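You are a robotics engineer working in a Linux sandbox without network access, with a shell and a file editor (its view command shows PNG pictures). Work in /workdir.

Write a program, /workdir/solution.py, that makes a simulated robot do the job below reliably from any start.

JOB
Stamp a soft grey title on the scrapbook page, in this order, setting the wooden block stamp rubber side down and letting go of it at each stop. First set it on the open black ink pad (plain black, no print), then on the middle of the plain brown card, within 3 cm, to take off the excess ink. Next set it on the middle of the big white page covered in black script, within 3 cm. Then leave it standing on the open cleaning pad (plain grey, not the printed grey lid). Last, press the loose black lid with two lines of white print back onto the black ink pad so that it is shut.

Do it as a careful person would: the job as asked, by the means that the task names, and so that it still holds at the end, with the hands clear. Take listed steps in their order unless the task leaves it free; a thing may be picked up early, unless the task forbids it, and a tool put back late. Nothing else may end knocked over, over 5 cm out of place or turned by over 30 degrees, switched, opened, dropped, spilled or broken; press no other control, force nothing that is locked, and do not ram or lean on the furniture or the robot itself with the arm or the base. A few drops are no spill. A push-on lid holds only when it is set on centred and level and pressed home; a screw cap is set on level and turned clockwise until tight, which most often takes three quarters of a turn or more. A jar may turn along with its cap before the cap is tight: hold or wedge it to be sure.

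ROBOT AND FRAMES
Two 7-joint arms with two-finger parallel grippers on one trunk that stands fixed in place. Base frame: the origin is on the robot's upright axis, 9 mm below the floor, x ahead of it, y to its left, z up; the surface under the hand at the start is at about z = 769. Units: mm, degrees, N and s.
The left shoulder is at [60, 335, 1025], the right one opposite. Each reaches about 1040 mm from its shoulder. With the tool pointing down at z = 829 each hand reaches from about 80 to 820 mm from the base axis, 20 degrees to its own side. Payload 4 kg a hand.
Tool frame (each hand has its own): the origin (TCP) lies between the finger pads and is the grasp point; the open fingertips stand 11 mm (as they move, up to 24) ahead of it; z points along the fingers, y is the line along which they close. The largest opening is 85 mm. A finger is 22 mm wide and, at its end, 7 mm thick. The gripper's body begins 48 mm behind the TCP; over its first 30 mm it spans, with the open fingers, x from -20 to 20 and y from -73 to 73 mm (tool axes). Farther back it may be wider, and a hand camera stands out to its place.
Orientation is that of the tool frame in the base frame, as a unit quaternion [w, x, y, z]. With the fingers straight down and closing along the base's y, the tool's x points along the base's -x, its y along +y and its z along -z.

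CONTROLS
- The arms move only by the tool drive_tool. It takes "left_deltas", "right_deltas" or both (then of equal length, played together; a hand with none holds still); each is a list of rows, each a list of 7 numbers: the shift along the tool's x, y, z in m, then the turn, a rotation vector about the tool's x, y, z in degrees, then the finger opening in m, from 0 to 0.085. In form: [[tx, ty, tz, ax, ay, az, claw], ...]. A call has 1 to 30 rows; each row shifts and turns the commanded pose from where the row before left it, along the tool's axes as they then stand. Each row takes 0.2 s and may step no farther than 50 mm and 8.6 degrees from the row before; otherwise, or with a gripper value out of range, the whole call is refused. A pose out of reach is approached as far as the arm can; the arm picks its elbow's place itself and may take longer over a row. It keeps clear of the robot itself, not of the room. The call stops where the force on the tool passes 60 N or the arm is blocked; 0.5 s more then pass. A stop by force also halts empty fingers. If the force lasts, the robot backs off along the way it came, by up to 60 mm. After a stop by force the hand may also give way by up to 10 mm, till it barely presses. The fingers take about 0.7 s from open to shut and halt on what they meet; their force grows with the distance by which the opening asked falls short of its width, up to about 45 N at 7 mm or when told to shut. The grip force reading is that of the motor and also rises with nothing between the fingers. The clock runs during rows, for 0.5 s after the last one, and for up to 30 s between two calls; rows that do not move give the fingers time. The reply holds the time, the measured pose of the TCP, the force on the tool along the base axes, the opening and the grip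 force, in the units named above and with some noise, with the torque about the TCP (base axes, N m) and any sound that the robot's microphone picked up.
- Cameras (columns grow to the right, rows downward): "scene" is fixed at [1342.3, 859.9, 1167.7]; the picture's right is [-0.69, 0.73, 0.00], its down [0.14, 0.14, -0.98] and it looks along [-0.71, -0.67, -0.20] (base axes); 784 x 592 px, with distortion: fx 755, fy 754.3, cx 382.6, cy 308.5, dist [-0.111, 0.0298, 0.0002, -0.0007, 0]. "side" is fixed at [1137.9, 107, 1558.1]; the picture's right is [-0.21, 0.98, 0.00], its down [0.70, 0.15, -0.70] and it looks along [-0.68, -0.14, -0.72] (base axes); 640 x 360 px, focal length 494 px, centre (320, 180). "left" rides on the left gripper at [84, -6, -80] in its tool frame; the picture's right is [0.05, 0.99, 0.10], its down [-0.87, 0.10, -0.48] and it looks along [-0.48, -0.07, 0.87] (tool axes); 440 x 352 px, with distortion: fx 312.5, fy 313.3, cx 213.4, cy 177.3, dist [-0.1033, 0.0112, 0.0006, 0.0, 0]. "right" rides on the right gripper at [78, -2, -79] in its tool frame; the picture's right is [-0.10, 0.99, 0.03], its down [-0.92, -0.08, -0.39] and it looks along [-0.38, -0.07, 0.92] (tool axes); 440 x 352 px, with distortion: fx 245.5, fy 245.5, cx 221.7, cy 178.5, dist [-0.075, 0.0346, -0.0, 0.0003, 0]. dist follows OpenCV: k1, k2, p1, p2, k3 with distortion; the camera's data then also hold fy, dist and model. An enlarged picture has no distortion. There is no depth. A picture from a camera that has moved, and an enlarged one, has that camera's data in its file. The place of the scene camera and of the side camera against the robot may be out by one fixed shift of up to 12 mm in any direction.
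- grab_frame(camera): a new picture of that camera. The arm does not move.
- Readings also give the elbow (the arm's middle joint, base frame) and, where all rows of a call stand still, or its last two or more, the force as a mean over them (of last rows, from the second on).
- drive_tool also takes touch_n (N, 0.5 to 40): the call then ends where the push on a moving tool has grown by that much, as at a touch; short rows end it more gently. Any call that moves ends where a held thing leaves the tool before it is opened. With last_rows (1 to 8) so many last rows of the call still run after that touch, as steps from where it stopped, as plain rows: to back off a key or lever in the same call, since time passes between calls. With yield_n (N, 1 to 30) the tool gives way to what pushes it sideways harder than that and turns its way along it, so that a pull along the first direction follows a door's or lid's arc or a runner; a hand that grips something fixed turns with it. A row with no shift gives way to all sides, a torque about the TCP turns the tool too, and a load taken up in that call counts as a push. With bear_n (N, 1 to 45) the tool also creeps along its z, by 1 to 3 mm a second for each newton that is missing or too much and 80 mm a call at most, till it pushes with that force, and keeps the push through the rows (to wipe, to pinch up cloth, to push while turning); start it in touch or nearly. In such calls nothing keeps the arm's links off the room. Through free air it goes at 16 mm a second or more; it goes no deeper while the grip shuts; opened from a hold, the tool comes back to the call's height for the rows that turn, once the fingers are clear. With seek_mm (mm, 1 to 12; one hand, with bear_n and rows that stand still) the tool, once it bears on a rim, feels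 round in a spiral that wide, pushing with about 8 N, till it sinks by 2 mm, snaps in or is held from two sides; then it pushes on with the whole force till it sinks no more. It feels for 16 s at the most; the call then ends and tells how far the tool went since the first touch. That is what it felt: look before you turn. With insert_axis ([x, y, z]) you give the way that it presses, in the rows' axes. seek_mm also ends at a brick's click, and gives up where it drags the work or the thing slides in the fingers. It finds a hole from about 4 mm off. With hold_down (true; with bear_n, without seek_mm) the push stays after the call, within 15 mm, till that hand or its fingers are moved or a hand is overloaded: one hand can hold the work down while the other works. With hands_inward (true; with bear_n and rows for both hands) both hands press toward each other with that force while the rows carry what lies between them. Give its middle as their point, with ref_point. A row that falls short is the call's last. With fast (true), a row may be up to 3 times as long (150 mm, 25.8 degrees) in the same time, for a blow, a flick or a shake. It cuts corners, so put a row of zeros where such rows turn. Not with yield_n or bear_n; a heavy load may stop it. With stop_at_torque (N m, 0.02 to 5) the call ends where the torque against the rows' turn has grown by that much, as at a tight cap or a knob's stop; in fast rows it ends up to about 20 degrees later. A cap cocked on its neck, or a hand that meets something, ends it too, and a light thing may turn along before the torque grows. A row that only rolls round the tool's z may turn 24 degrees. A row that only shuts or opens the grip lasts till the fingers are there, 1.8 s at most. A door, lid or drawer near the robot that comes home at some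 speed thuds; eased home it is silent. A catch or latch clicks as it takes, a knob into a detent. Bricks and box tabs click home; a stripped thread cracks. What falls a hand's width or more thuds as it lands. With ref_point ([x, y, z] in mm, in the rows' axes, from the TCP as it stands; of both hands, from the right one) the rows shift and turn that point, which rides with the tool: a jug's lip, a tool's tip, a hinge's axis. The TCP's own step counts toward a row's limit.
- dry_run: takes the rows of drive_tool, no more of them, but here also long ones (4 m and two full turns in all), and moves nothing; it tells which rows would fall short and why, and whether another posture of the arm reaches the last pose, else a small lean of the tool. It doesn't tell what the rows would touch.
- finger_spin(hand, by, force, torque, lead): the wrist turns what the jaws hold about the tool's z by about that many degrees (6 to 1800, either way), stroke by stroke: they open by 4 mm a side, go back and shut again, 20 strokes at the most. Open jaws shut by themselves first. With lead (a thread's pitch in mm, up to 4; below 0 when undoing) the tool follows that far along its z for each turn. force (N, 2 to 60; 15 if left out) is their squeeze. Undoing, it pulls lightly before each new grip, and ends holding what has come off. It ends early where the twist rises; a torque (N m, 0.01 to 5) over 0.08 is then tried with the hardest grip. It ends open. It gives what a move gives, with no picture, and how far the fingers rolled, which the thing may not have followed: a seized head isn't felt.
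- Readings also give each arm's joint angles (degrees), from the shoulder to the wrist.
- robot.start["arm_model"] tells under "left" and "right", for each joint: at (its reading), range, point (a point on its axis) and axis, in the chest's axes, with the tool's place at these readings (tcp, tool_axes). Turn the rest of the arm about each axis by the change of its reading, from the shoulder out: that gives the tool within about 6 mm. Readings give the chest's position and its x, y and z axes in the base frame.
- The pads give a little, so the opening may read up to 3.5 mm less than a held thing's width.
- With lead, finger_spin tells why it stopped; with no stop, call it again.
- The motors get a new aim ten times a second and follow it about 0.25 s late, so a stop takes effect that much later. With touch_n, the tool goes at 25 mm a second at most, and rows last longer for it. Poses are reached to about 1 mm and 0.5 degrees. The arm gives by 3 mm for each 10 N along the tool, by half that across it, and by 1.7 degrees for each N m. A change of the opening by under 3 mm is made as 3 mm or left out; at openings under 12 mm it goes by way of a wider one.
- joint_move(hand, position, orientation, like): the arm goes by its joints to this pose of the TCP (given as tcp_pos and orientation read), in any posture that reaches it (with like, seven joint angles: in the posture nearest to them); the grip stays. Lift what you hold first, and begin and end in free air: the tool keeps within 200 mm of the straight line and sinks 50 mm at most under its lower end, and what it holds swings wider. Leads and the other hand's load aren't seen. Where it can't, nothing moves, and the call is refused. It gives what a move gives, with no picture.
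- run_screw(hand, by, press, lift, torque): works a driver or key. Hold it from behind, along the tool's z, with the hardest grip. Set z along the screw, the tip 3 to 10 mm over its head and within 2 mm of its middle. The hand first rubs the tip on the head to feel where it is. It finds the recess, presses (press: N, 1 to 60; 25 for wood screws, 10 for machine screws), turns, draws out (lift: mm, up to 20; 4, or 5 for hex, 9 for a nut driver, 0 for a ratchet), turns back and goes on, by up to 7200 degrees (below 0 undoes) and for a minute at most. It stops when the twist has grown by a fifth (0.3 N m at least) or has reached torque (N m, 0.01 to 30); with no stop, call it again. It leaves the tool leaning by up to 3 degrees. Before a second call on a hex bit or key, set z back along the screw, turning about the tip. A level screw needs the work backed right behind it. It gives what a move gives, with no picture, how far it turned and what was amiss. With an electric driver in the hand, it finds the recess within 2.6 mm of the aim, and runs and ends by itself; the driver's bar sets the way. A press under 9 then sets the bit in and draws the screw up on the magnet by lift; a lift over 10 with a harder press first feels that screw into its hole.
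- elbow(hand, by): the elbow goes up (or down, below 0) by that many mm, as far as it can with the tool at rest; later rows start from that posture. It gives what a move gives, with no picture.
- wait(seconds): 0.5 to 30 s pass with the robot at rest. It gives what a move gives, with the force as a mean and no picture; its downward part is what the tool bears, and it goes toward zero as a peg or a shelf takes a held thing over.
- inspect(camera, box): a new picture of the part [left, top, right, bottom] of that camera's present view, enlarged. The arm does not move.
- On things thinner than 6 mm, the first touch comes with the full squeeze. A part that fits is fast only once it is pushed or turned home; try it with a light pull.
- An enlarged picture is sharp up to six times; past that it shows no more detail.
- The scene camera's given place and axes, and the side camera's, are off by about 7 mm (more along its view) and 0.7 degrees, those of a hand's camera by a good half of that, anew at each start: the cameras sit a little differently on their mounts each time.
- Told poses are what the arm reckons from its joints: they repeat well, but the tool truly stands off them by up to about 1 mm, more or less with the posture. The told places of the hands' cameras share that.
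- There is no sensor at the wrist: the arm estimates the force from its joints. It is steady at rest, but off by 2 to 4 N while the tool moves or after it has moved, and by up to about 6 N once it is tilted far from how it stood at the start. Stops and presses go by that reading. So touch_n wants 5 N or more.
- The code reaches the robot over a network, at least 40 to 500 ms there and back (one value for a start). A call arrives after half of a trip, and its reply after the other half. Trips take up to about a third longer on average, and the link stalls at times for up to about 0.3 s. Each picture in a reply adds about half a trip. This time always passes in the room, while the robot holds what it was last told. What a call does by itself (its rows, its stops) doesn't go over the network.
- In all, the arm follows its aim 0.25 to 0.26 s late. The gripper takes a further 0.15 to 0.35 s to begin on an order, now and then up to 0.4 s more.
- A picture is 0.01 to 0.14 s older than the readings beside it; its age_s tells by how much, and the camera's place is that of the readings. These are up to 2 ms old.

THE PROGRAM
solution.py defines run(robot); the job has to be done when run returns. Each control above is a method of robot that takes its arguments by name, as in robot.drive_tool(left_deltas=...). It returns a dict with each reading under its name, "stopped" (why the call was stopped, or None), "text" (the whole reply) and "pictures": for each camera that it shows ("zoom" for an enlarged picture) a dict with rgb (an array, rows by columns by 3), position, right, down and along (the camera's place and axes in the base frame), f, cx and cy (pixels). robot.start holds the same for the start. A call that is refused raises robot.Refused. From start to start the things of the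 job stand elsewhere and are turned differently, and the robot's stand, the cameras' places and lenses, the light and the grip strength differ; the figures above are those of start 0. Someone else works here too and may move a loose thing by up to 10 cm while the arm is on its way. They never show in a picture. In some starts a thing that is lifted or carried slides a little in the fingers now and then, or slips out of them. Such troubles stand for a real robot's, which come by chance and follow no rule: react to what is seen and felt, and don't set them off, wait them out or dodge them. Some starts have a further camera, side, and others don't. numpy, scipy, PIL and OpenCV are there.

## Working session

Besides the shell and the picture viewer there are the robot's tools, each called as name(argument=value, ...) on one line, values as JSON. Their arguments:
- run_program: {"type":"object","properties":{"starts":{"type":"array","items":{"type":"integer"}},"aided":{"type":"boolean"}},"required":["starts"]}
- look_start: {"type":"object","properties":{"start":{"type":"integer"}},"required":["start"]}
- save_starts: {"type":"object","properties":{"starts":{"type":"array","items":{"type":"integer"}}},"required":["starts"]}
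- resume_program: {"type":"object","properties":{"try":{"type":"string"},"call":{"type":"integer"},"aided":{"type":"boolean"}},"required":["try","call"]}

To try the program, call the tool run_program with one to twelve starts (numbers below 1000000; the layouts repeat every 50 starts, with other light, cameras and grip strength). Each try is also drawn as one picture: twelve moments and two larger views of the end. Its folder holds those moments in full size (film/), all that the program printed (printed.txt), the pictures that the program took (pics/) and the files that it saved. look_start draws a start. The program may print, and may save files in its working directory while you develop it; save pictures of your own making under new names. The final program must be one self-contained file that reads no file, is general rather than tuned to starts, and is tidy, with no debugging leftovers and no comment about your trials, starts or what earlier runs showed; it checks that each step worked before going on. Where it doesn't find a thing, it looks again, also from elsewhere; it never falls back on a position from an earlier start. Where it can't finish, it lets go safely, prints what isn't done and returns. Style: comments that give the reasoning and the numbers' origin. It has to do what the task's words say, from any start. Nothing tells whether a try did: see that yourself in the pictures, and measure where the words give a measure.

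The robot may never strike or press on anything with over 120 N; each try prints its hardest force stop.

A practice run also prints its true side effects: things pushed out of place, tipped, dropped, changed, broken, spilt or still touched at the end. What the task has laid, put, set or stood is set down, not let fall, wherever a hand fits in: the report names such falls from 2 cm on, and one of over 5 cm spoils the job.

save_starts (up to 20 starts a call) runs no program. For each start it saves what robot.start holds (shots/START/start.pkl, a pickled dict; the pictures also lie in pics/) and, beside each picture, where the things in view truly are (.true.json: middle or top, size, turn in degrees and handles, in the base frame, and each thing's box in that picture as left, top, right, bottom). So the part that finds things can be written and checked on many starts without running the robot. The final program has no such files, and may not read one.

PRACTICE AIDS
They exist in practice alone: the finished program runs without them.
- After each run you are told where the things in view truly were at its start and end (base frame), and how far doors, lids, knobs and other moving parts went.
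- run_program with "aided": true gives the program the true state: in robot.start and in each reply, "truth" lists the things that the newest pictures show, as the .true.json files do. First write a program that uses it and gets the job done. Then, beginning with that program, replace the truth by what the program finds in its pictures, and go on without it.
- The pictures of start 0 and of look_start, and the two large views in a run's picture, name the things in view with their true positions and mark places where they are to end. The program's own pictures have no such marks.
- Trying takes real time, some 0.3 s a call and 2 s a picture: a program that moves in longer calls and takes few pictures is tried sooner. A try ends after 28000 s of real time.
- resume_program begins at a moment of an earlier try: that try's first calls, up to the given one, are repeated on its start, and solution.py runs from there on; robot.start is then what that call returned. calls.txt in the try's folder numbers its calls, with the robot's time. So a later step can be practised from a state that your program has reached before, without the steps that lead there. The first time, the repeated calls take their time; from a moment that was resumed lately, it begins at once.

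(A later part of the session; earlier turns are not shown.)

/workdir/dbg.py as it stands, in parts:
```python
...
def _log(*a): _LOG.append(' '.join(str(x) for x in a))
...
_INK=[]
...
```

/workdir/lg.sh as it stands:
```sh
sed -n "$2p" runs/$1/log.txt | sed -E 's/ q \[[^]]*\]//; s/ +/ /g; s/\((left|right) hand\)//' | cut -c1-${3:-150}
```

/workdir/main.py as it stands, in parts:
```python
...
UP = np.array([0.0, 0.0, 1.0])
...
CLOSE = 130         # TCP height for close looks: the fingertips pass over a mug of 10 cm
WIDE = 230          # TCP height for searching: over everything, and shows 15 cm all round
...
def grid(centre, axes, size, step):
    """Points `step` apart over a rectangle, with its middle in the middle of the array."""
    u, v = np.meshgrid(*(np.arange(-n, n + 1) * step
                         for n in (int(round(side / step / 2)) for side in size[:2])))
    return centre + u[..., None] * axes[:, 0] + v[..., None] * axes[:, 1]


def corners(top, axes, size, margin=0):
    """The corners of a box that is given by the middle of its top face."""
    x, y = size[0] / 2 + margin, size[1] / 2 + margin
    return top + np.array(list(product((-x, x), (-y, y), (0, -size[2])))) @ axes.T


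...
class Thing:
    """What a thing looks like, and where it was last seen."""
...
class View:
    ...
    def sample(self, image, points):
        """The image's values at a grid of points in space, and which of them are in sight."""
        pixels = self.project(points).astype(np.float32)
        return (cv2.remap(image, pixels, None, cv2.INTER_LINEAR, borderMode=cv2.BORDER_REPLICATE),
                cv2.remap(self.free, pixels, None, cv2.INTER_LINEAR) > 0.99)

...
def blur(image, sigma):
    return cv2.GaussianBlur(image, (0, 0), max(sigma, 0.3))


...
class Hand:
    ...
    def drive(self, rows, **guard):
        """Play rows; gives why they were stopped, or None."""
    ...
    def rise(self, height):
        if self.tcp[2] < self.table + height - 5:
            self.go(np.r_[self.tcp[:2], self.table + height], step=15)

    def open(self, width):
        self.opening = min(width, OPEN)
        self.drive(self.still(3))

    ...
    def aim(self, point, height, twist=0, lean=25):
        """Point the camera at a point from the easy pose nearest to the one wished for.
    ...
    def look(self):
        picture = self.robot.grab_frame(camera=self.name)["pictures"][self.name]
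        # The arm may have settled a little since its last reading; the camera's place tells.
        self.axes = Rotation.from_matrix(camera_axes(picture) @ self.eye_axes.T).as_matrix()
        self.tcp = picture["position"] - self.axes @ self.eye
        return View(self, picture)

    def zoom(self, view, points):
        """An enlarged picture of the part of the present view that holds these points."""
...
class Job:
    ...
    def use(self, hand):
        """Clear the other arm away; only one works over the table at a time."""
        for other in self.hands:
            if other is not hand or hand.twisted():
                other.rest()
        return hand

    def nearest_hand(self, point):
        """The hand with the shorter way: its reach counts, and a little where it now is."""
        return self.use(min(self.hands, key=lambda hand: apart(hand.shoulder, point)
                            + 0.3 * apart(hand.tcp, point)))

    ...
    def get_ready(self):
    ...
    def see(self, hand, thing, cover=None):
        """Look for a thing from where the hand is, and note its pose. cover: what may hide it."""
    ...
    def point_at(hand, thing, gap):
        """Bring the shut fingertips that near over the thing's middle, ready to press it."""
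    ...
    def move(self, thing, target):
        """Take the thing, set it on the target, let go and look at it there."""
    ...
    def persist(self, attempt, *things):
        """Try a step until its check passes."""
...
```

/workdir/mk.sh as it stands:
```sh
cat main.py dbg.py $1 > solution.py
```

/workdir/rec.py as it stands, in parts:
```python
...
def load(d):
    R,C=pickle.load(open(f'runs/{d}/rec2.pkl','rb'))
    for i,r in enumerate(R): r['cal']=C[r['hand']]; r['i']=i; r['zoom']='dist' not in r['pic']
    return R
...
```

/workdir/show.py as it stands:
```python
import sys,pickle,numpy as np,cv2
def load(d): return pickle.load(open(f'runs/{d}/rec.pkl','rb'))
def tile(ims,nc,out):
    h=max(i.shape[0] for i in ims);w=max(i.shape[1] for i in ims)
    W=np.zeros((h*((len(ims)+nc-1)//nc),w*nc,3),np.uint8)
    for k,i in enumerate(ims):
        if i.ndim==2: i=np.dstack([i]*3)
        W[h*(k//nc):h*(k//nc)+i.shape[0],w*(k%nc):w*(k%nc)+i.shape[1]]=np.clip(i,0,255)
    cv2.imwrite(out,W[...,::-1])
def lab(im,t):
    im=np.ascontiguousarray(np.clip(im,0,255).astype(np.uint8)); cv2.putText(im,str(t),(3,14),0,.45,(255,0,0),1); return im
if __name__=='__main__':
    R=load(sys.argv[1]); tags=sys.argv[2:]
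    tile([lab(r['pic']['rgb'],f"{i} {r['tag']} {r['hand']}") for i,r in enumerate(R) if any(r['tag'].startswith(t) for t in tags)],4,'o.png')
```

View /workdir/o.png

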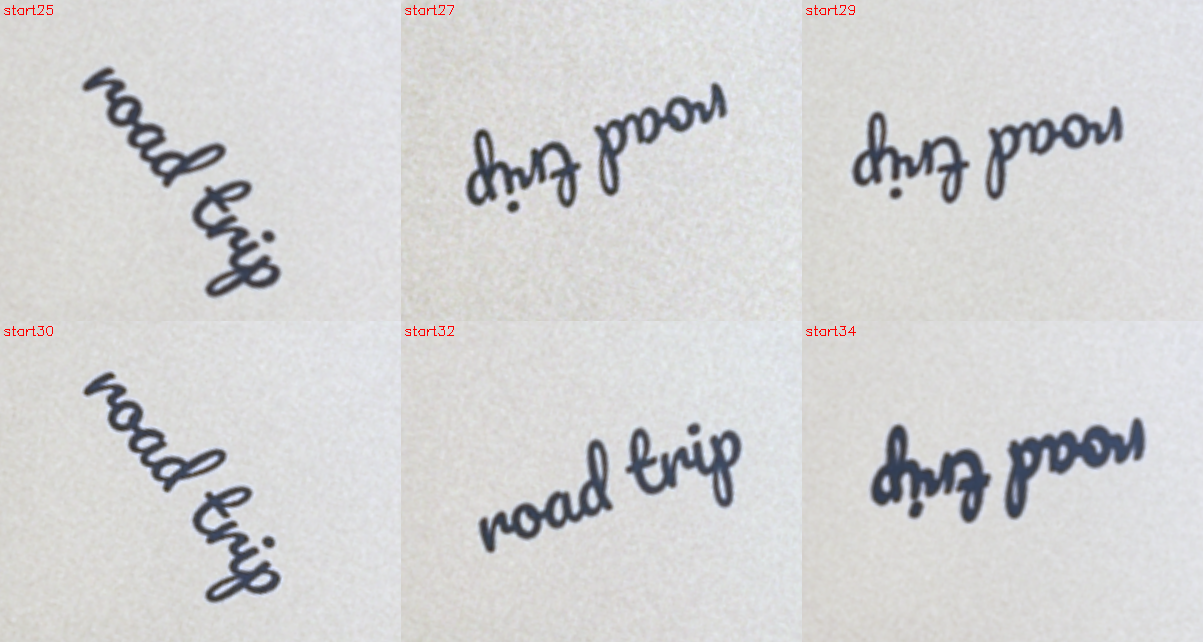

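```bash
cd /workdir && cat > x_ink2.py <<'EOF'

def _rows(hand,steps,w=0): return [np.r_[hand.axes.T @ UP * step / 1000, 0, 0, 0, w/1000].tolist() for step in steps]
def _press(s,hand,j):
    s.point_at(hand, s.stamp, 5 if j==1 else 3)
    if j in (0,1): hand.drive(_rows(hand,[-0.38]*28+[8]*2),touch_n=6,last_rows=2)
    if j==2: hand.drive(_rows(hand,[-0.38]*28+[8]*2),touch_n=4,last_rows=2)
    if j==3: hand.drive(_rows(hand,[-0.4]*7)); hand.drive(_rows(hand,[0]*5),bear_n=5)
    if j==4: hand.drive(_rows(hand,[-0.4]*8+[-4,8,8]))
    if j==5: hand.drive(_rows(hand,[-0.42]*22+[0.6]*8),touch_n=6,last_rows=8)
    if j==6: hand.open(4); hand.open(4); hand.drive(_rows(hand,[-0.38]*28+[8]*2,4),touch_n=6,last_rows=2)
    hand.rise(CLOSE)
def _ink(s,hand):
    size=(150,112,0)
    hand.aim(s.page.top,WIDE); s.see(hand,s.page)
    v=hand.zoom(hand.look(),corners(s.page.top,s.page.axes,size))
    g=v.sample(v.grey,grid(s.page.top,s.page.axes,size,1/3))[0]
    _INK.append(cv2.morphologyEx(blur(g,1),cv2.MORPH_BLACKHAT,np.ones((15,15)))); _pk.dump(_INK,open('ink.pkl','wb'))
def print(*a): _log('PRINT',*a)
def _run(s):
    s.get_ready()
    c=s.page; see=s.see; H=s.nearest_hand(c.top); _ink(s,H)
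    s.see=lambda h,t,**k: True if t.name=='slot' else see(h,t,**k)
    srch=s.search
    s.search=lambda th,*a: None if th.name=='slot' else srch(th,*a)
    for k in range(3):
        for j in range(7):
            _log('SLOT',j,k)
            s.persist(s.try_stamp,s.stamp,s.pad)
            t=Thing('slot',(40,20,1e-3),top=c.top+c.axes@[46*(k-1),14*(j-3),0],axes=c.axes)
            s.persist(lambda st,t:_press(s,s.move(st,t),j),s.stamp,s.card)
            s.persist(lambda st,t:_press(s,s.move(st,t),0),s.stamp,t)
        s.persist(s.move,s.stamp,s.cleaner); _ink(s,s.use(H))
Job.run=_run
EOF
sh mk.sh x_ink2.py
```

```text
(no output)
```

run_program(starts=[25,32,34,29], aided=true)

```text
start 25: the program ran to its end; ended at 3897 s after 2040 calls; force stops 0; side effects: none; picture: runs/029_start25/film.png
truly, at the start (base frame, mm): road trip stamp middle [598.0, -98.0, 772.0], turned 39.0 degrees; black ink pad middle [499.0, -78.0, 765.0], turned -35.0 degrees; kraft card middle [548.0, -516.0, 760.0], its own corners [[495.0, -481.0, 760.0], [499.0, -557.0, 760.0], [600.0, -551.0, 760.0], [596.0, -475.0, 760.0]], 100% lying open; script scrapbook page middle [615.0, -297.0, 760.0], its own corners [[461.0, -146.0, 760.0], [465.0, -451.0, 760.0], [770.0, -447.0, 760.0], [766.0, -142.0, 759.0]], 100% lying open; stamp cleaning pad middle [769.0, -142.0, 766.0], turned -79.0 degrees; glue stick cap middle [578.0, 291.0, 839.0], turned -66.0 degrees; mint card middle [483.0, 104.0, 760.0], its own corners [[430.0, 139.0, 760.0], [435.0, 63.0, 760.0], [536.0, 69.0, 760.0], [532.0, 145.0, 760.0]], 100% lying open; paper burnisher middle [506.0, 19.0, 762.0], turned 2.0 degrees; pink dotted paper middle [646.0, 124.0, 760.0], its own corners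 [[562.0, 191.0, 760.0], [579.0, 40.0, 760.0], [730.0, 57.0, 760.0], [713.0, 208.0, 760.0]], 100% lying open; green sprig paper middle [652.0, 132.0, 760.0], its own corners [[574.0, 206.0, 760.0], [578.0, 54.0, 760.0], [730.0, 58.0, 760.0], [726.0, 210.0, 760.0]], 100% lying open; glue stick middle [578.0, 291.0, 800.0], turned -66.0 degrees; yellow check paper middle [658.0, 140.0, 760.0], its own corners [[587.0, 221.0, 760.0], [577.0, 69.0, 760.0], [729.0, 59.0, 760.0], [739.0, 211.0, 760.0]], 100% lying open; ink dauber middle [432.0, 269.0, 787.0], turned -90.0 degrees; embossing crank middle [702.0, 323.0, 882.0], turned to 0.0 degrees (shut 0.0, open 1440.0); blank gift tag middle [757.0, 271.0, 760.0], its own corners [[786.0, 293.0, 760.0], [717.0, 293.0, 760.0], [717.0, 248.0, 760.0], [786.0, 248.0, 760.0]], 100% lying open; embossing folder's lid middle [594.0, 427.0, 797.0], turned to -0.0 degrees (shut 0.0, open 110.0)
truly, at the end (base frame, mm): road trip stamp middle [769.0, -142.0, 784.0], turned 71.0 degrees; black ink pad middle [499.0, -78.0, 765.0], turned -35.0 degrees; kraft card middle [548.0, -513.0, 760.0], its own corners [[494.0, -480.0, 760.0], [501.0, -556.0, 760.0], [602.0, -547.0, 760.0], [595.0, -471.0, 760.0]], 100% lying open; script scrapbook page middle [615.0, -297.0, 760.0], its own corners [[461.0, -146.0, 760.0], [465.0, -451.0, 760.0], [769.0, -447.0, 760.0], [766.0, -142.0, 759.0]], 100% lying open; stamp cleaning pad middle [769.0, -142.0, 766.0], turned -80.0 degrees; embossing folder's lid middle [594.0, 427.0, 797.0], turned to -0.0 degrees (shut 0.0, open 110.0); embossing folder middle [597.0, 427.0, 792.0], slid to 0.0 (shut 0.0, open 200.0); glue stick cap middle [578.0, 291.0, 839.0], turned -66.0 degrees; embossing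 crank middle [702.0, 323.0, 882.0], turned to 0.0 degrees (shut 0.0, open 1440.0); embossing machine middle [700.0, 429.0, 816.0], turned -89.0 degrees; journaling pen middle [823.0, -424.0, 763.0], turned -122.0 degrees; glue stick middle [578.0, 291.0, 800.0], turned -66.0 degrees; coffee mug middle [704.0, -598.0, 806.0], turned -93.0 degrees; black ink pad lid middle [774.0, -54.0, 763.0], turned -90.0 degrees; ink dauber middle [432.0, 269.0, 787.0], turned -90.0 degrees; paper burnisher middle [506.0, 19.0, 762.0], turned 2.0 degrees
truly, parts that move: embossing crank turns from 0 (shut) to 1440 (open) degrees: 0 at the start, 0 to 0 on the way, 0 at the end; embossing folder's lid turns from 0 (shut) to 110 (open) degrees: -0 at the start, -0 to -0 on the way, -0 at the end; embossing folder slides from 0 (shut) to 200 (open) mm: 0 at the start, 0 to 0 on the way, 0 at the end; paper pad's cover turns from 0 (shut) to 180 (open) degrees: -0 at the start, -0 to -0 on the way, -0 at the end; album cover turns from 0 (shut) to 180 (open) degrees: -0 at the start, -0 to -0 on the way, -0 at the end

start 32: the program ran to its end; ended at 4182 s after 2466 calls; force stops 0; side effects: none; picture: runs/029_start32/film.png
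truly, at the start (base frame, mm): road trip stamp middle [701.0, 27.0, 768.0], turned 19.0 degrees; black ink pad middle [611.0, 29.0, 761.0], turned -164.0 degrees; kraft card middle [583.0, -441.0, 755.0], its own corners [[531.0, -405.0, 755.0], [535.0, -481.0, 755.0], [636.0, -476.0, 755.0], [632.0, -400.0, 755.0]], 100% lying open; script scrapbook page middle [653.0, -222.0, 755.0], its own corners [[500.0, -71.0, 755.0], [501.0, -375.0, 755.0], [806.0, -374.0, 755.0], [804.0, -69.0, 755.0]], 100% lying open; stamp cleaning pad middle [756.0, -218.0, 761.0], turned -46.0 degrees; glue stick cap middle [529.0, 376.0, 834.0], turned -90.0 degrees; mint card middle [524.0, 179.0, 755.0], its own corners [[471.0, 215.0, 755.0], [475.0, 139.0, 755.0], [576.0, 144.0, 755.0], [572.0, 220.0, 755.0]], 100% lying open; ink dauber middle [474.0, 344.0, 783.0], turned -90.0 degrees; glue stick middle [529.0, 376.0, 795.0], turned -90.0 degrees; embossing crank middle [677.0, 402.0, 878.0], turned to 0.0 degrees (shut 0.0, open 1440.0); paper burnisher middle [505.0, 95.0, 758.0], turned -3.0 degrees; pink dotted paper middle [687.0, 198.0, 756.0], its own corners [[603.0, 266.0, 756.0], [619.0, 115.0, 756.0], [770.0, 131.0, 756.0], [754.0, 282.0, 756.0]], 100% lying open; green sprig paper middle [693.0, 206.0, 755.0], its own corners [[615.0, 281.0, 755.0], [618.0, 129.0, 755.0], [770.0, 131.0, 755.0], [767.0, 284.0, 755.0]], 100% lying open; yellow check paper middle [699.0, 214.0, 755.0], its own corners [[628.0, 296.0, 755.0], [617.0, 144.0, 755.0], [769.0, 133.0, 755.0], [780.0, 285.0, 755.0]], 100% lying open; embossing folder's lid middle [569.0, 505.0, 793.0], turned to -0.0 degrees (shut 0.0, open 110.0); embossing folder middle [572.0, 505.0, 788.0], slid to 0.0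 (shut 0.0, open 200.0)
truly, at the end (base frame, mm): road trip stamp middle [766.0, -219.0, 780.0], turned -48.0 degrees; black ink pad middle [612.0, 30.0, 761.0], turned -164.0 degrees; kraft card middle [596.0, -442.0, 755.0], its own corners [[547.0, -401.0, 755.0], [543.0, -477.0, 755.0], [645.0, -483.0, 755.0], [649.0, -406.0, 755.0]], 100% lying open; script scrapbook page middle [655.0, -222.0, 755.0], its own corners [[502.0, -71.0, 755.0], [504.0, -376.0, 755.0], [809.0, -373.0, 755.0], [806.0, -68.0, 755.0]], 100% lying open; stamp cleaning pad middle [765.0, -219.0, 761.0], turned -59.0 degrees; glue stick cap middle [529.0, 376.0, 834.0], turned -90.0 degrees; embossing folder's lid middle [569.0, 505.0, 793.0], turned to -0.0 degrees (shut 0.0, open 110.0); embossing folder middle [572.0, 505.0, 788.0], slid to 0.0 (shut 0.0, open 200.0); embossing crank middle [677.0, 402.0, 878.0], turned to 0.0 degrees (shut 0.0, open 1440.0); glue stick middle [529.0, 376.0, 795.0], turned -90.0 degrees; embossing machine middle [675.0, 507.0, 812.0], turned -89.0 degrees; ink dauber middle [474.0, 344.0, 783.0], turned -90.0 degrees; journaling pen middle [860.0, -333.0, 759.0], turned -96.0 degrees; coffee mug middle [739.0, -524.0, 801.0], turned -94.0 degrees; cream paper strip middle [623.0, -586.0, 766.0], its own corners [[547.0, -574.0, 767.0], [546.0, -591.0, 766.0], [698.0, -597.0, 767.0], [699.0, -581.0, 767.0]], 100% lying open; black ink pad lid middle [813.0, 19.0, 759.0], turned -90.0 degrees
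truly, parts that move: embossing crank turns from 0 (shut) to 1440 (open) degrees: 0 at the start, 0 to 0 on the way, 0 at the end; embossing folder's lid turns from 0 (shut) to 110 (open) degrees: -0 at the start, -0 to -0 on the way, -0 at the end; embossing folder slides from 0 (shut) to 200 (open) mm: 0 at the start, 0 to 0 on the way, 0 at the end; paper pad's cover turns from 0 (shut) to 180 (open) degrees: -0 at the start, -0 to -0 on the way, -0 at the end; album cover turns from 0 (shut) to 180 (open) degrees: -0 at the start, -0 to -0 on the way, -0 at the end

start 34: the program ran to its end; ended at 3325 s after 2072 calls; force stops 0; side effects: none; picture: runs/029_start34/film.png
truly, at the start (base frame, mm): road trip stamp middle [598.0, -2.0, 767.0], turned 158.0 degrees; black ink pad middle [713.0, 29.0, 760.0], turned -123.0 degrees; kraft card middle [606.0, -459.0, 755.0], its own corners [[553.0, -424.0, 755.0], [558.0, -500.0, 755.0], [659.0, -493.0, 755.0], [655.0, -417.0, 755.0]], 100% lying open; script scrapbook page middle [673.0, -239.0, 755.0], its own corners [[518.0, -90.0, 755.0], [524.0, -394.0, 755.0], [828.0, -389.0, 755.0], [823.0, -84.0, 755.0]], 100% lying open; stamp cleaning pad middle [838.0, -158.0, 761.0], turned -2.0 degrees; glue stick cap middle [634.0, 330.0, 834.0], turned -96.0 degrees; ink dauber middle [488.0, 325.0, 782.0], turned -89.0 degrees; glue stick middle [634.0, 330.0, 795.0], turned -96.0 degrees; embossing crank middle [712.0, 376.0, 877.0], turned to 0.0 degrees (shut 0.0, open 1440.0); mint card middle [540.0, 161.0, 755.0], its own corners [[486.0, 196.0, 755.0], [491.0, 119.0, 755.0], [593.0, 126.0, 755.0], [588.0, 202.0, 755.0]], 100% lying open; embossing folder's lid middle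 [596.0, 470.0, 792.0], turned to -0.0 degrees (shut 0.0, open 110.0); embossing folder middle [599.0, 471.0, 787.0], slid to 0.0 (shut 0.0, open 200.0); pink dotted paper middle [702.0, 181.0, 755.0], its own corners [[618.0, 248.0, 755.0], [635.0, 97.0, 755.0], [787.0, 115.0, 755.0], [769.0, 266.0, 755.0]], 100% lying open; green sprig paper middle [708.0, 190.0, 755.0], its own corners [[630.0, 264.0, 755.0], [634.0, 111.0, 755.0], [787.0, 116.0, 755.0], [782.0, 268.0, 755.0]], 100% lying open; yellow check paper middle [714.0, 198.0, 755.0], its own corners [[643.0, 278.0, 755.0], [634.0, 126.0, 755.0], [786.0, 117.0, 755.0], [795.0, 269.0, 755.0]], 100% lying open; paper burnisher middle [565.0, 66.0, 757.0], turned 8.0 degrees
truly, at the end (base frame, mm): road trip stamp middle [838.0, -159.0, 779.0], turned 178.0 degrees; black ink pad middle [714.0, 29.0, 760.0], turned -123.0 degrees; kraft card middle [610.0, -460.0, 755.0], its own corners [[554.0, -429.0, 755.0], [564.0, -505.0, 755.0], [665.0, -492.0, 755.0], [655.0, -416.0, 755.0]], 100% lying open; script scrapbook page middle [673.0, -240.0, 755.0], its own corners [[518.0, -90.0, 755.0], [524.0, -395.0, 755.0], [829.0, -389.0, 755.0], [823.0, -84.0, 755.0]], 100% lying open; stamp cleaning pad middle [838.0, -158.0, 761.0], turned -2.0 degrees; embossing folder's lid middle [596.0, 470.0, 792.0], turned to -0.0 degrees (shut 0.0, open 110.0); embossing folder middle [599.0, 471.0, 787.0], slid to 0.0 (shut 0.0, open 200.0); embossing crank middle [712.0, 376.0, 877.0], turned to 0.0 degrees (shut 0.0, open 1440.0); glue stick cap middle [634.0, 330.0, 834.0], turned -96.0 degrees; journaling pen middle [889.0, -331.0, 758.0], turned -89.0 degrees; embossing machine middle [701.0, 481.0, 811.0], turned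 -84.0 degrees; ink dauber middle [488.0, 325.0, 782.0], turned -89.0 degrees; coffee mug middle [763.0, -540.0, 801.0], turned -93.0 degrees; glue stick middle [634.0, 330.0, 795.0], turned -96.0 degrees; pencil middle [952.0, -355.0, 758.0], turned -90.0 degrees; black ink pad lid middle [831.0, 4.0, 758.0], turned -89.0 degrees
truly, parts that move: embossing crank turns from 0 (shut) to 1440 (open) degrees: 0 at the start, 0 to 0 on the way, 0 at the end; embossing folder's lid turns from 0 (shut) to 110 (open) degrees: -0 at the start, -0 to -0 on the way, -0 at the end; embossing folder slides from 0 (shut) to 200 (open) mm: 0 at the start, 0 to 0 on the way, 0 at the end; paper pad's cover turns from 0 (shut) to 180 (open) degrees: -0 at the start, -0 to -0 on the way, -0 at the end

start 29: the program ran to its end; ended at 860 s after 507 calls; force stops 0; side effects: none; picture: runs/029_start29/film.png
truly, at the start (base frame, mm): road trip stamp middle [664.0, 119.0, 766.0], turned 116.0 degrees; black ink pad middle [621.0, 23.0, 759.0], turned -168.0 degrees; kraft card middle [593.0, -415.0, 754.0], its own corners [[538.0, -383.0, 754.0], [547.0, -459.0, 754.0], [648.0, -446.0, 754.0], [639.0, -371.0, 754.0]], 100% lying open; script scrapbook page middle [647.0, -192.0, 754.0], its own corners [[484.0, -51.0, 754.0], [507.0, -355.0, 754.0], [811.0, -332.0, 754.0], [788.0, -28.0, 754.0]], 100% lying open; stamp cleaning pad middle [844.0, -144.0, 759.0], turned -125.0 degrees; glue stick cap middle [578.0, 385.0, 833.0], turned -106.0 degrees; glue stick middle [578.0, 385.0, 794.0], turned -106.0 degrees; embossing crank middle [713.0, 429.0, 877.0], turned to 0.0 degrees (shut 0.0, open 1440.0); ink dauber middle [429.0, 361.0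, 781.0], turned -86.0 degrees; mint card middle [490.0, 200.0, 754.0], its own corners [[435.0, 231.0, 754.0], [444.0, 156.0, 754.0], [545.0, 168.0, 754.0], [536.0, 244.0, 754.0]], 100% lying open; pink dotted paper middle [651.0, 230.0, 754.0], its own corners [[563.0, 292.0, 754.0], [589.0, 142.0, 754.0], [739.0, 168.0, 754.0], [713.0, 318.0, 754.0]], 100% lying open; green sprig paper middle [657.0, 238.0, 754.0], its own corners [[574.0, 308.0, 754.0], [587.0, 156.0, 754.0], [739.0, 169.0, 754.0], [726.0, 321.0, 754.0]], 100% lying open; yellow check paper middle [662.0, 247.0, 754.0], its own corners [[586.0, 323.0, 754.0], [586.0, 171.0, 754.0], [738.0, 171.0, 754.0], [738.0, 323.0, 754.0]], 100% lying open; embossing folder's lid middle [590.0, 514.0, 791.0], turned to -0.0 degrees (shut 0.0, open 110.0); embossing folder middle [593.0, 515.0, 786.0], slid to 0.0 (shut 0.0, open 200.0); paper burnisher middle [528.0, 97.0, 757.0], turned 1.0 degrees
truly, at the end (base frame, mm): road trip stamp middle [601.0, -230.0, 767.0], turned -156.0 degrees; black ink pad middle [621.0, 23.0, 759.0], turned -168.0 degrees; kraft card middle [592.0, -390.0, 754.0], its own corners [[541.0, -353.0, 754.0], [542.0, -429.0, 754.0], [644.0, -427.0, 754.0], [643.0, -351.0, 754.0]], 100% lying open; script scrapbook page middle [647.0, -191.0, 754.0], its own corners [[484.0, -51.0, 754.0], [507.0, -355.0, 754.0], [811.0, -331.0, 754.0], [787.0, -27.0, 754.0]], 100% lying open; stamp cleaning pad middle [844.0, -144.0, 759.0], turned -125.0 degrees; ink dauber middle [429.0, 361.0, 781.0], turned -86.0 degrees; glue stick cap middle [578.0, 385.0, 833.0], turned -106.0 degrees; glue stick middle [578.0, 385.0, 794.0], turned -106.0 degrees; mint card middle [490.0, 200.0, 754.0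], its own corners [[435.0, 231.0, 754.0], [444.0, 156.0, 754.0], [545.0, 168.0, 754.0], [536.0, 244.0, 754.0]], 100% lying open; sage flowered scrap middle [515.0, -588.0, 764.0], its own corners [[498.0, -571.0, 764.0], [497.0, -603.0, 764.0], [533.0, -604.0, 765.0], [534.0, -572.0, 765.0]], 100% lying open; narrow paper strip middle [550.0, -573.0, 765.0], its own corners [[501.0, -563.0, 764.0], [500.0, -572.0, 764.0], [600.0, -582.0, 766.0], [601.0, -574.0, 766.0]], 100% lying open; floral die cut middle [561.0, -575.0, 767.0], its own corners [[553.0, -554.0, 767.0], [550.0, -595.0, 767.0], [569.0, -597.0, 767.0], [572.0, -555.0, 767.0]], 100% lying open; embossing folder's lid middle [590.0, 514.0, 791.0], turned to -0.0 degrees (shut 0.0, open 110.0); kraft paper strip middle [531.0, -626.0, 767.0], its own corners [[525.0, -588.0, 767.0], [525.0, -663.0, 767.0], [537.0, -663.0, 767.0], [537.0, -588.0, 767.0]], 100% lying open; yellow honeycomb tag middle [588.0, -565.0, 767.0], its own corners [[584.0, -547.0, 766.0], [578.0, -581.0, 767.0], [595.0, -582.0, 767.0], [593.0, -548.0, 766.0]], 100% lying open; orange paper strip middle [585.0, -592.0, 767.0], its own corners [[538.0, -587.0, 768.0], [538.0, -598.0, 768.0], [633.0, -598.0, 767.0], [633.0, -587.0, 767.0]], 100% lying open
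truly, parts that move: embossing crank turns from 0 (shut) to 1440 (open) degrees: 0 at the start, 0 to 0 on the way, 0 at the end; embossing folder's lid turns from 0 (shut) to 110 (open) degrees: -0 at the start, -0 to -0 on the way, -0 at the end; embossing folder slides from 0 (shut) to 200 (open) mm: 0 at the start, 0 to 0 on the way, 0 at the end; punch lever turns from 0 (shut) to 12 (open) degrees: -0 at the start, -0 to -0 on the way, -0 at the end; paper pad's cover turns from 0 (shut) to 180 (open) degrees: -0 at the start, -0 to -0 on the way, -0 at the end
```

```bash
cd /workdir; cat > t18.py <<'EOF'
from rec import *
import glob
from main import *
ims=[]
for d in sorted(glob.glob('runs/%s*'%sys.argv[1])):
    I=pickle.load(open(d+'/ink.pkl','rb'))[1:]
    if len(I)<2: continue
    a,b=I[0],I[-1]
    W=np.eye(2,3,dtype=np.float32)
    _,W=cv2.findTransformECC(blur(a,1.5),blur(b,1.5),W,cv2.MOTION_AFFINE)
    b=cv2.warpAffine(b,W,a.shape[::-1],flags=cv2.INTER_LINEAR|cv2.WARP_INVERSE_MAP)
    new=np.maximum(b-cv2.dilate(a,np.ones((3,3))),0)
    r,c=np.array(a.shape)//2
    print(d,[[round(float(np.percentile(new[r+42*(j-3)-14:r+42*(j-3)+14,c+138*(k-1)-50:c+138*(k-1)+50],96)),2) for k in range(3)] for j in range(7)])
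    ims.append(lab(np.dstack([np.clip(255-new*500,0,255)]*3),d[9:]))
tile(ims,3,'o.png')
EOF
python3 t18.py 029; for s in 25 29 32 34; do echo == $s; grep -E "PRINT|Error" runs/029_start$s/log.txt | cut -c1-100 | sort | uniq -c; done; tail -5 runs/029_start29/log.txt | cut -c1-200
```

```text
runs/029_start25 [[0.41, 0.39, 0.25], [0.42, 0.1, 0.0], [0.25, 0.24, 0.07], [0.4, 0.0, 0.09], [0.76, 0.07, 0.57], [0.28, 0.08, 0.0], [0.0, 0.0, 0.0]]
runs/029_start32 [[0.0, 0.07, 0.26], [0.09, 0.4, 0.0], [0.0, 0.38, 0.0], [0.82, 0.39, 0.09], [0.4, 0.0, 0.06], [0.09, 0.0, 0.07], [0.0, 0.0, 0.0]]
runs/029_start34 [[0.08, 0.34, 0.09], [0.0, 0.1, 0.0], [0.07, 0.26, 0.62], [0.25, 0.27, 0.25], [0.37, 0.64, 0.54], [0.0, 0.25, 0.07], [0.0, 0.0, 0.0]]
== 25
== 29
      1 PRINT Traceback (most recent call last):
      6 PRINT Trouble with the stamp: the fingers met something beside the stamp. Looking again.
      3 PRINT Trouble with the stamp: the fingers missed the stamp. Looking again.
      1 PRINT Trouble with the stamp: the stamp isn't where it was left. Looking again.
== 32
     18 PRINT Trouble with the stamp: it slipped out of the fingers. Looking again.
      1 PRINT Trouble with the stamp: the fingers missed the stamp. Looking again.
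== 34
  File "solution.py", line 828, in search
    raise GiveUp(f"the {thing.name} wasn't found")
<run_path>.GiveUp: the stamp wasn't found

CPU 109 pics 231
```

View /workdir/o.png

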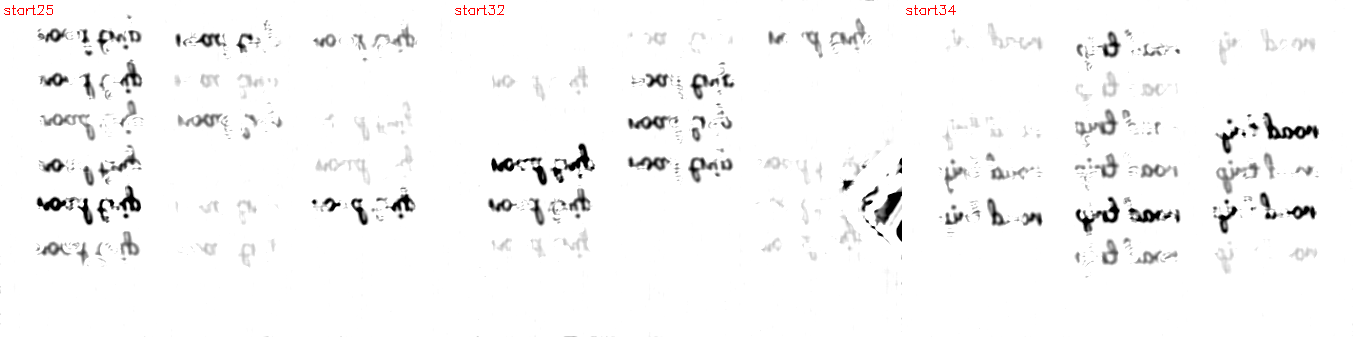

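```bash
cd /workdir; grep -nE "PRINT|SLOT|MOVED kraft" runs/029_start29/log.txt | cut -c1-130
```

```text
70:SLOT 0 0
83:PRINT Trouble with the stamp: the fingers met something beside the stamp. Looking again.
165:PRINT Trouble with the stamp: the fingers met something beside the stamp. Looking again.
194:PRINT Trouble with the stamp: the fingers met something beside the stamp. Looking again.
286:PRINT Trouble with the stamp: the fingers met something beside the stamp. Looking again.
321:      MOVED kraft card [593.0, -414.0, 754.0] None -> [591.0, -411.0, 754.0] None None
323:PRINT Trouble with the stamp: the fingers missed the stamp. Looking again.
342:PRINT Trouble with the stamp: the fingers met something beside the stamp. Looking again.
362:      MOVED kraft card [591.0, -410.0, 754.0] None -> [593.0, -407.0, 754.0] None None
368:PRINT Trouble with the stamp: the fingers missed the stamp. Looking again.
387:PRINT Trouble with the stamp: the fingers met something beside the stamp. Looking again.
407:      MOVED kraft card [594.0, -407.0, 754.0] None -> [589.0, -392.0, 754.0] None None
410:      MOVED kraft card [589.0, -392.0, 754.0] None -> [588.0, -389.0, 754.0] None None
413:PRINT Trouble with the stamp: the fingers missed the stamp. Looking again.
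433:      MOVED kraft card [588.0, -389.0, 754.0] None -> [590.0, -389.0, 754.0] None None
436:      MOVED kraft card [590.0, -389.0, 754.0] None -> [592.0, -390.0, 754.0] None None
474:PRINT Trouble with the stamp: the stamp isn't where it was left. Looking again.
664:PRINT Traceback (most recent call last):
```

```bash
cd /workdir && sh lg.sh 029_start29 70,83 170; echo ...; sh lg.sh 029_start29 272,345 170
```

```text
SLOT 0 0
PLAN stamp>ink pad 1.8 left q2 lean 19
 90 174.9 d right 15 [499.2, -539.2, 1060.0] 0 15 F [1.8, -1.9, 2.1] w 85.3 
 91 179.2 d left 18 [639.8, 137.8, 885.0] -80 19 F [1.4, 0.9, -0.2] w 85.3 
 92 180.5 d left 3 [639.4, 136.9, 883.9] -80 19 F [1.7, 0.9, -0.1] w 85.3 
SEARCH #43 0.64
SEARCH #43 0.64
REFINE #44 0.59
SEE stamp True #44 [654.97 114.93 779.49] ((100.2), (25.7), (8.7)) ERR [-9.03 -4.07 0.49] yaw -15.8 tilt 8.7/0
 95 183.6 d left 4 [654.9, 120.3, 875.0] -80 18 F [2.4, 0.8, 0.5] w 40.8 
 96 185.4 d left 6 [654.8, 119.7, 819.4] -79 18 F [1.3, 0.9, 1.4] w 40.8 
 97 187.7 d left 12 [655.6, 120.1, 806.6] -79 18 F [2.4, 0.6, 3.1] w 40.8 ['touch_n'] stopped in row 8 : the force on the tool changed by as much 
 MOVED road trip stamp [664.0, 119.0, 766.0] 116.0 -> [664.0, 119.0, 767.0] 116.0 3
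PRINT Trouble with the stamp: the fingers met something beside the stamp. Looking again.
...
 226 400.6 d right 16 [595.5, -383.9, 884.4] -72 16 F [-0.2, 1.6, 1.4] w 0.0 
 227 402.9 d right 3 [596.4, -383.6, 884.1] -72 16 F [0.8, 2.3, 0.7] w 84.7 
SEARCH #97 0.64
SEARCH #97 0.65
REFINE #98 0.00
SEE stamp False #98 [ 594.08 -415.31 785.98] ((-72.1), (31.9), (10.0)) ERR [8.08 5.69 5.98] yaw -17.1 tilt 10.0/0
 230 405.8 d right 4 [605.8, -417.3, 884.0] -72 16 F [0.8, 0.3, 0.5] w 84.7 
SEARCH #99 0.65
SEARCH #99 0.67
REFINE #100 0.84
SEE stamp True #100 [ 594.18 -415.56 780.1 ] ((-71.1), (26.0), (0.0)) ERR [8.18 5.44 0.1 ] yaw -16.1 tilt 0.0/0
 233 408.7 d right 3 [592.3, -411.3, 875.9] -71 16 F [-0.6, 0.2, 1.0] w 40.1 
 234 410.6 d right 6 [593.3, -412.3, 819.8] -71 16 F [0.0, -2.7, 1.0] w 40.1 
 235 412.9 d right 12 [593.6, -411.8, 804.4] -71 16 F [1.0, -0.7, 2.6] w 40.1 ['touch_n'] stopped in row 8 : the force on the tool changed by as muc 
PRINT Trouble with the stamp: the fingers met something beside the stamp. Looking again.
 236 414.8 d right 3 [593.6, -411.8, 804.5] -71 16 F [1.1, -0.6, 1.9] w 56.1 
 237 417.0 d right 8 [593.3, -412.0, 884.1] -71 16 F [0.2, -1.2, 0.6] w 56.1 
 238 419.5 d right 9 [592.6, -411.1, 984.0] -71 16 F [-1.7, 2.6, 1.0] w 84.7 
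 239 423.2 d right 15 [549.0, -390.6, 984.3] -9 25 F [3.0, 0.0, 2.9] w 84.7 
SEARCH #101 0.64
SEARCH #101 0.64
REFINE #102 0.00
SEE stamp False #102 [ 594.18 -415.56 780.1 ] ((-71.1), (26.0), (0.0)) ERR [8.18 5.44 0.1 ] yaw -16.1 tilt 0.0/0
SPOT_FALLEN #104 None [586.0, -421.0, 767.0]
 244 427.6 d right 5 [626.0, -363.6, 984.0] -5 25 F [0.3, -1.1, 2.6] w 84.7 
SEARCH #105 0.62
SEARCH #105 0.61
REFINE #106 0.00
SEE stamp False #106 [ 594.18 -415.56 780.1 ] ((-71.1), (26.0), (0.0)) ERR [8.18 5.44 0.1 ] yaw -16.1 tilt 0.0/0
SPOT_FALLEN #108 None [586.0, -421.0, 767.0]
 249 432.5 d right 8 [470.3, -417.9, 984.3] -13 25 F [1.5, 1.6, 0.8] w 84.7 
SEARCH #109 0.60
SEARCH #109 0.63
REFINE #110 0.84
SEE stamp True #110 [ 593.79 -416.1 780.1 ] ((-71.2), (26.0), (0.0)) ERR [7.79 4.9 0.1 ] yaw -16.2 tilt 0.0/0
PLAN stamp>slot 3.1 right q1 lean 19
 252 436.5 d right 9 [557.2, -416.4, 883.8] 19 19 F [-1.4, -1.8, 2.7] w 84.7 
 253 437.8 d right 3 [558.0, -415.4, 884.3] 19 19 F [-0.5, -0.9, 2.3] w 84.7 
SEARCH #111 0.67
SEARCH #111 0.68
REFINE #112 0.85
SEE stamp True #112 [ 594.8 -415.14 789.96] ((-73.2), (35.9), (15.2)) ERR [8.8 5.86 9.96] yaw -18.2 tilt 15.2/0
 256 441.1 d right 6 [591.2, -417.5, 884.4] 17 10 F [-0.1, -0.5, 4.0] w 59.8 
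 257 443.0 d right 6 [591.7, -417.0, 828.4] 17 10 F [0.1, -2.0, 1.9] w 59.8 
 258 446.0 d right 12 [592.3, -417.3, 795.5] 17 10 F [0.6, -1.5, 2.4] w 59.8 ['touch_n'] 
 259 447.5 d right 3 [592.3, -417.4, 795.6] 16 10 F [1.6, -1.3, 2.3] w 52.0 
 MOVED road trip stamp [586.0, -421.0, 767.0] -55.0 -> [584.0, -417.0, 767.0] -57.0 0
 260 449.7 d right 8 [592.5, -417.5, 799.4] 17 11 F [1.4, -0.6, 3.4] w 36.0 ['touch_n'] 
 MOVED road trip stamp [584.0, -417.0, 767.0] -57.0 -> [581.0, -411.0, 767.0] -59.0 0
 MOVED kraft card [593.0, -414.0, 754.0] None -> [591.0, -411.0, 754.0] None None
 261 450.8 d right 2 [592.4, -417.4, 799.1] 17 11 F [1.4, -0.7, 3.2] w 36.0 
PRINT Trouble with the stamp: the fingers missed the stamp. Looking again.
 262 452.5 d right 3 [592.6, -417.2, 798.4] 17 11 F [0.0, 0.0, 2.4] w 52.0 
 263 454.8 d right 8 [592.2, -417.3, 883.9] 17 11 F [-0.7, 0.1, 2.6] w 52.0 
 264 457.3 d right 9 [592.6, -417.5, 984.4] 17 11 F [0.6, -1.5, 1.6] w 85.3 
 265 460.1 d right 11 [549.5, -391.7, 984.3] -8 25 F [0.8, -0.4, 2.4] w 85.3 
SEARCH #113 0.64
SEARCH #113 0.63
REFINE #114 0.84
SEE stamp True #114 [ 589.81 -404.68 783.69] ((-76.1), (29.6), (5.7)) ERR [7.81 4.32 3.69] yaw -16.1 tilt 5.7/0
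PLAN stamp>slot 3.4 right q0 lean 16
 268 465.5 d right 16 [592.7, -373.3, 883.2] -76 16 F [2.8, 2.5, 0.9] w 85.3 
 269 466.8 d right 3 [593.2, -373.4, 884.1] -76 16 F [1.8, 2.6, 0.7] w 85.3 
SEARCH #115 0.65
SEARCH #115 0.64
REFINE #116 0.81
SEE stamp True #116 [ 590.04 -404.2 780.1 ] ((-75.9), (26.0), (0.0)) ERR [8.04 4.8 0.1 ] yaw -15.9 tilt 0.0/0
 272 470.2 d right 3 [589.6, -400.4, 876.0] -76 16 F [0.6, 1.0, -0.5] w 40.1 
 273 472.1 d right 6 [588.9, -399.8, 820.0] -76 16 F [-1.8, 1.8, 0.2] w 40.1 
 274 474.4 d right 12 [589.5, -400.0, 804.1] -76 16 F [1.7, 1.9, 1.6] w 40.1 ['touch_n'] stopped in row 8 : the force on the tool changed by as muc 
PRINT Trouble with the stamp: the fingers met something beside the stamp. Looking again.
 275 476.1 d right 3 [588.6, -399.2, 804.1] -76 16 F [1.8, 2.2, 1.7] w 56.1 
 276 478.3 d right 8 [589.4, -399.1, 884.2] -76 16 F [0.0, 0.5, 0.5] w 56.1 
 277 480.8 d right 9 [589.5, -399.1, 984.0] -76 16 F [0.7, 1.8, -0.2] w 85.3 
```

```bash
cd /workdir && sh lg.sh 029_start29 455,500 140
```

```text
 MOVED road trip stamp [602.0, -230.0, 773.0] -158.0 -> [602.0, -230.0, 770.0] -158.0 1
 346 601.7 d right 3 [598.7, -232.3, 790.8] 22 15 F [1.0, -0.3, 2.1] w 40.1 
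 MOVED road trip stamp [602.0, -230.0, 770.0] -158.0 -> [601.0, -230.0, 767.0] -156.0 0
 347 604.1 d right 9 [597.7, -232.0, 884.3] 23 15 F [-1.1, -1.7, 0.4] w 40.1 
 348 605.9 d right 3 [576.5, -239.2, 883.9] 23 15 F [-0.1, 0.6, 2.3] w 85.3 
SEARCH #137 0.60
SEARCH #137 0.56
REFINE #138 0.00
SEE stamp False #138 [ 605.89 -240.11 780.1 ] ((-174.0), (26.0), (0.0)) ERR [ 4.89 -10.11 0.1 ] yaw -18.0 tilt 0.0/0
 351 608.8 d right 4 [608.6, -227.8, 883.9] 23 15 F [0.3, -1.8, 2.0] w 85.3 
SEARCH #139 0.58
SEARCH #139 0.56
REFINE #140 0.00
SEE stamp False #140 [ 605.89 -240.11 780.1 ] ((-174.0), (26.0), (0.0)) ERR [ 4.89 -10.11 0.1 ] yaw -18.0 tilt 0.0/0
 354 611.8 d right 5 [543.6, -254.0, 885.0] 23 15 F [1.8, -0.7, 3.1] w 85.3 
SEARCH #141 0.60
SEARCH #141 0.58
REFINE #142 0.00
SEE stamp False #142 [ 605.89 -240.11 780.1 ] ((-174.0), (26.0), (0.0)) ERR [ 4.89 -10.11 0.1 ] yaw -18.0 tilt 0.0/0
PRINT Trouble with the stamp: the stamp isn't where it was left. Looking again.
 357 615.5 d right 9 [543.9, -253.5, 984.2] 23 15 F [-0.4, -1.0, 2.3] w 85.3 
 358 617.5 d right 7 [541.4, -234.3, 984.3] 10 25 F [3.1, 0.0, 3.5] w 85.3 
SEARCH #143 0.63
SEARCH #143 0.60
REFINE #144 0.00
SEE stamp False #144 [ 605.89 -240.11 780.1 ] ((-174.0), (26.0), (0.0)) ERR [ 4.89 -10.11 0.1 ] yaw -18.0 tilt 0.0/0
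SPOT_FALLEN #146 None [601.0, -230.0, 767.0]
 363 621.1 d right 3 [554.4, -231.0, 983.7] 10 25 F [2.0, 0.3, 2.8] w 85.3 
SEARCH #147 0.63
SEARCH #147 0.61
REFINE #148 0.00
SEE stamp False #148 [ 605.89 -240.11 780.1 ] ((-174.0), (26.0), (0.0)) ERR [ 4.89 -10.11 0.1 ] yaw -18.0 tilt 0.0/0
SPOT_FALLEN #150 None [601.0, -230.0, 767.0]
 368 625.0 d right 5 [621.6, -205.3, 983.8] 11 25 F [1.7, 0.2, 3.2] w 85.3 
SEARCH #151 0.60
SEARCH #151 0.61
REFINE #152 0.00
SEE stamp False #152 [ 605.89 -240.11 780.1 ] ((-174.0), (26.0), (0.0)) ERR [ 4.89 -10.11 0.1 ] yaw -18.0 tilt 0.0/0
SPOT_FALLEN #154 None [601.0, -230.0, 767.0]
 373 628.7 d right 3 [633.8, -201.9, 984.3] 12 25 F [0.5, -1.1, 2.8] w 85.3 
SEARCH #155 0.61
SEARCH #155 0.61
REFINE #156 0.00
SEE stamp False #156 [ 605.89 -240.11 780.1 ] ((-174.0), (26.0), (0.0)) ERR [ 4.89 -10.11 0.1 ] yaw -18.0 tilt 0.0/0
SPOT_FALLEN #158 None [601.0, -230.0, 767.0]
 378 633.7 d right 9 [460.9, -262.0, 984.5] 8 25 F [0.5, -0.8, 2.3] w 85.3 
```

```bash
cd /workdir && sh lg.sh 029_start29 60,69 170; grep -h -m1 "SEE stamp True" runs/02[0-9]*/log.txt runs/01[6-9]*/log.txt | sed -E 's/.*ERR//; s/ +/ /g; s/tilt.*//' | tr '\n' ';'; python3 rec.py 029_start29 41 42
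```

```text
OUTLINE #36 [-0.19 6.51 0. ] 4.60
SEE stamp True #36 [654.92 115.06 779.83] ((99.6), (26.0), (0.0)) ERR [-9.08 -3.94 0.83] yaw -16.4 tilt 0.0/0
 81 164.7 d left 18 [499.3, 539.8, 1059.6] 0 15 F [1.2, -0.2, -0.7] w 85.3 
 82 168.4 d right 15 [594.3, -187.2, 983.6] 13 25 F [1.5, -1.6, 4.0] w 85.3 
SEARCH #37 0.94
SEE page True #37 [ 647.26 -193.43 754.1 ] ((6.0), (0.0), (0.0)) ERR [ 0.26 -1.43 0.1 ] yaw 0.0 tilt 0.0/None
INK_ON_PAGE #39
 86 170.5 d right 3 [593.3, -186.9, 984.7] 14 25 F [1.7, -1.6, 3.7] w 85.3 
SEARCH #40 0.94
SEE page True #40 [ 647.25 -193.53 754.1 ] ((6.0), (0.0), (0.0)) ERR [ 0.25 -1.53 0.1 ] yaw 0.0 tilt 0.0/None
 [ 0.92 -0.38 0.15] yaw -0.1 ; [-0.52 -1.4 0.98] yaw -0.6 ; [-0.52 -0.82 0.96] yaw -0.5 ; [-0. -0.07 0.66] yaw -0.2 ; [0.43 0.38 0.49] yaw -0.3 ; [-1.01 -0.59 -0.15] yaw 1.4 ; [0.98 0.75 0.15] yaw -0.2 ; [-1.34 0.86 -0.87] yaw -0.4 ; [-0.8 0.46 -0.95] yaw -0.2 ; [0.02 0.51 0.32] yaw -0.3 ; [-0.33 -0.05 0.52] yaw 0.3 ; [-0.01 1.24 0.34] yaw 0.4 ; [0.41 0.42 0.18] yaw -0.3 ; [-0.05 -0.28 0.3 ] yaw 0.3 ; [0.03 0.98 0.43] yaw 0.6 ; [0.43 0.41 0.16] yaw -0.3 ; [0.12 1.02 0.38] yaw 0.6 ; [0.12 0.93 0.29] yaw -0.1 ; [ 0.32 0.14 -0.16] yaw 0.3 ; [ 0.35 0.21 -0.07] yaw -0.1 ; [-0.48 -0.26 -0.28] yaw 0.0 ; [-1.22 0.71 0.1 ] yaw 0.1 ; [-0.5 0.09 0.53] yaw 2.4 ; [-1.31 0.56 0.16] yaw 0.1 ; [ 0.12 -0.31 0.41] yaw 0.1 ; [-0.18 -1.15 -0.06] yaw -0.3 ; [ 0.53 -0.1 0.51] yaw -0.7 ; [0.35 0.28 1. ] yaw -0.1 ; [0.11 0.37 0.72] yaw -0.5 ; [-1.07 -0.2 0.08] yaw 0.0 ; [-0.18 -0.21 0.16] yaw 0.5 ; [-0.07 -1.3 0.26] yaw -0.2 ; [-9.08 -3.94 0.83] yaw -16.4 ; [-0.73 -0.27 -0.24] yaw 0.0 ; [-0.24 -0.01 0.89] yaw 0.4 ; [ 0.14 -0.38 0.38] yaw 0.1 ; [0.64 1.32 0.42] yaw -0.7 ; [ 0.04 -0.15 0.47] yaw -0.3 ; [0.77 0.57 0.31] yaw -0.5 ; [-0.32 0.56 -0.78] yaw -0.2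 ; [-0.18 0.14 0.46] yaw -0.5 ; [ 0.78 -0.64 0.04] yaw -0.3 ; [-0.1 0.3 0.34] yaw -0.3 ; [-0.22 0.54 0.71] yaw 0.1 ; [0.64 1.19 0.57] yaw 0.3 ; [1.31 0.04 0.48] yaw -0.6 ; [-0.1 2.43 -0.61] yaw 0.9 ; [-0.8 0.91 0.44] yaw 0.2 ; [-0.45 -0.05 0.72] yaw 0.1 ; [ 0.11 -0.16 -0.07] yaw 0.3 ; [0.58 0.45 0.68] yaw -0.3 ;
```

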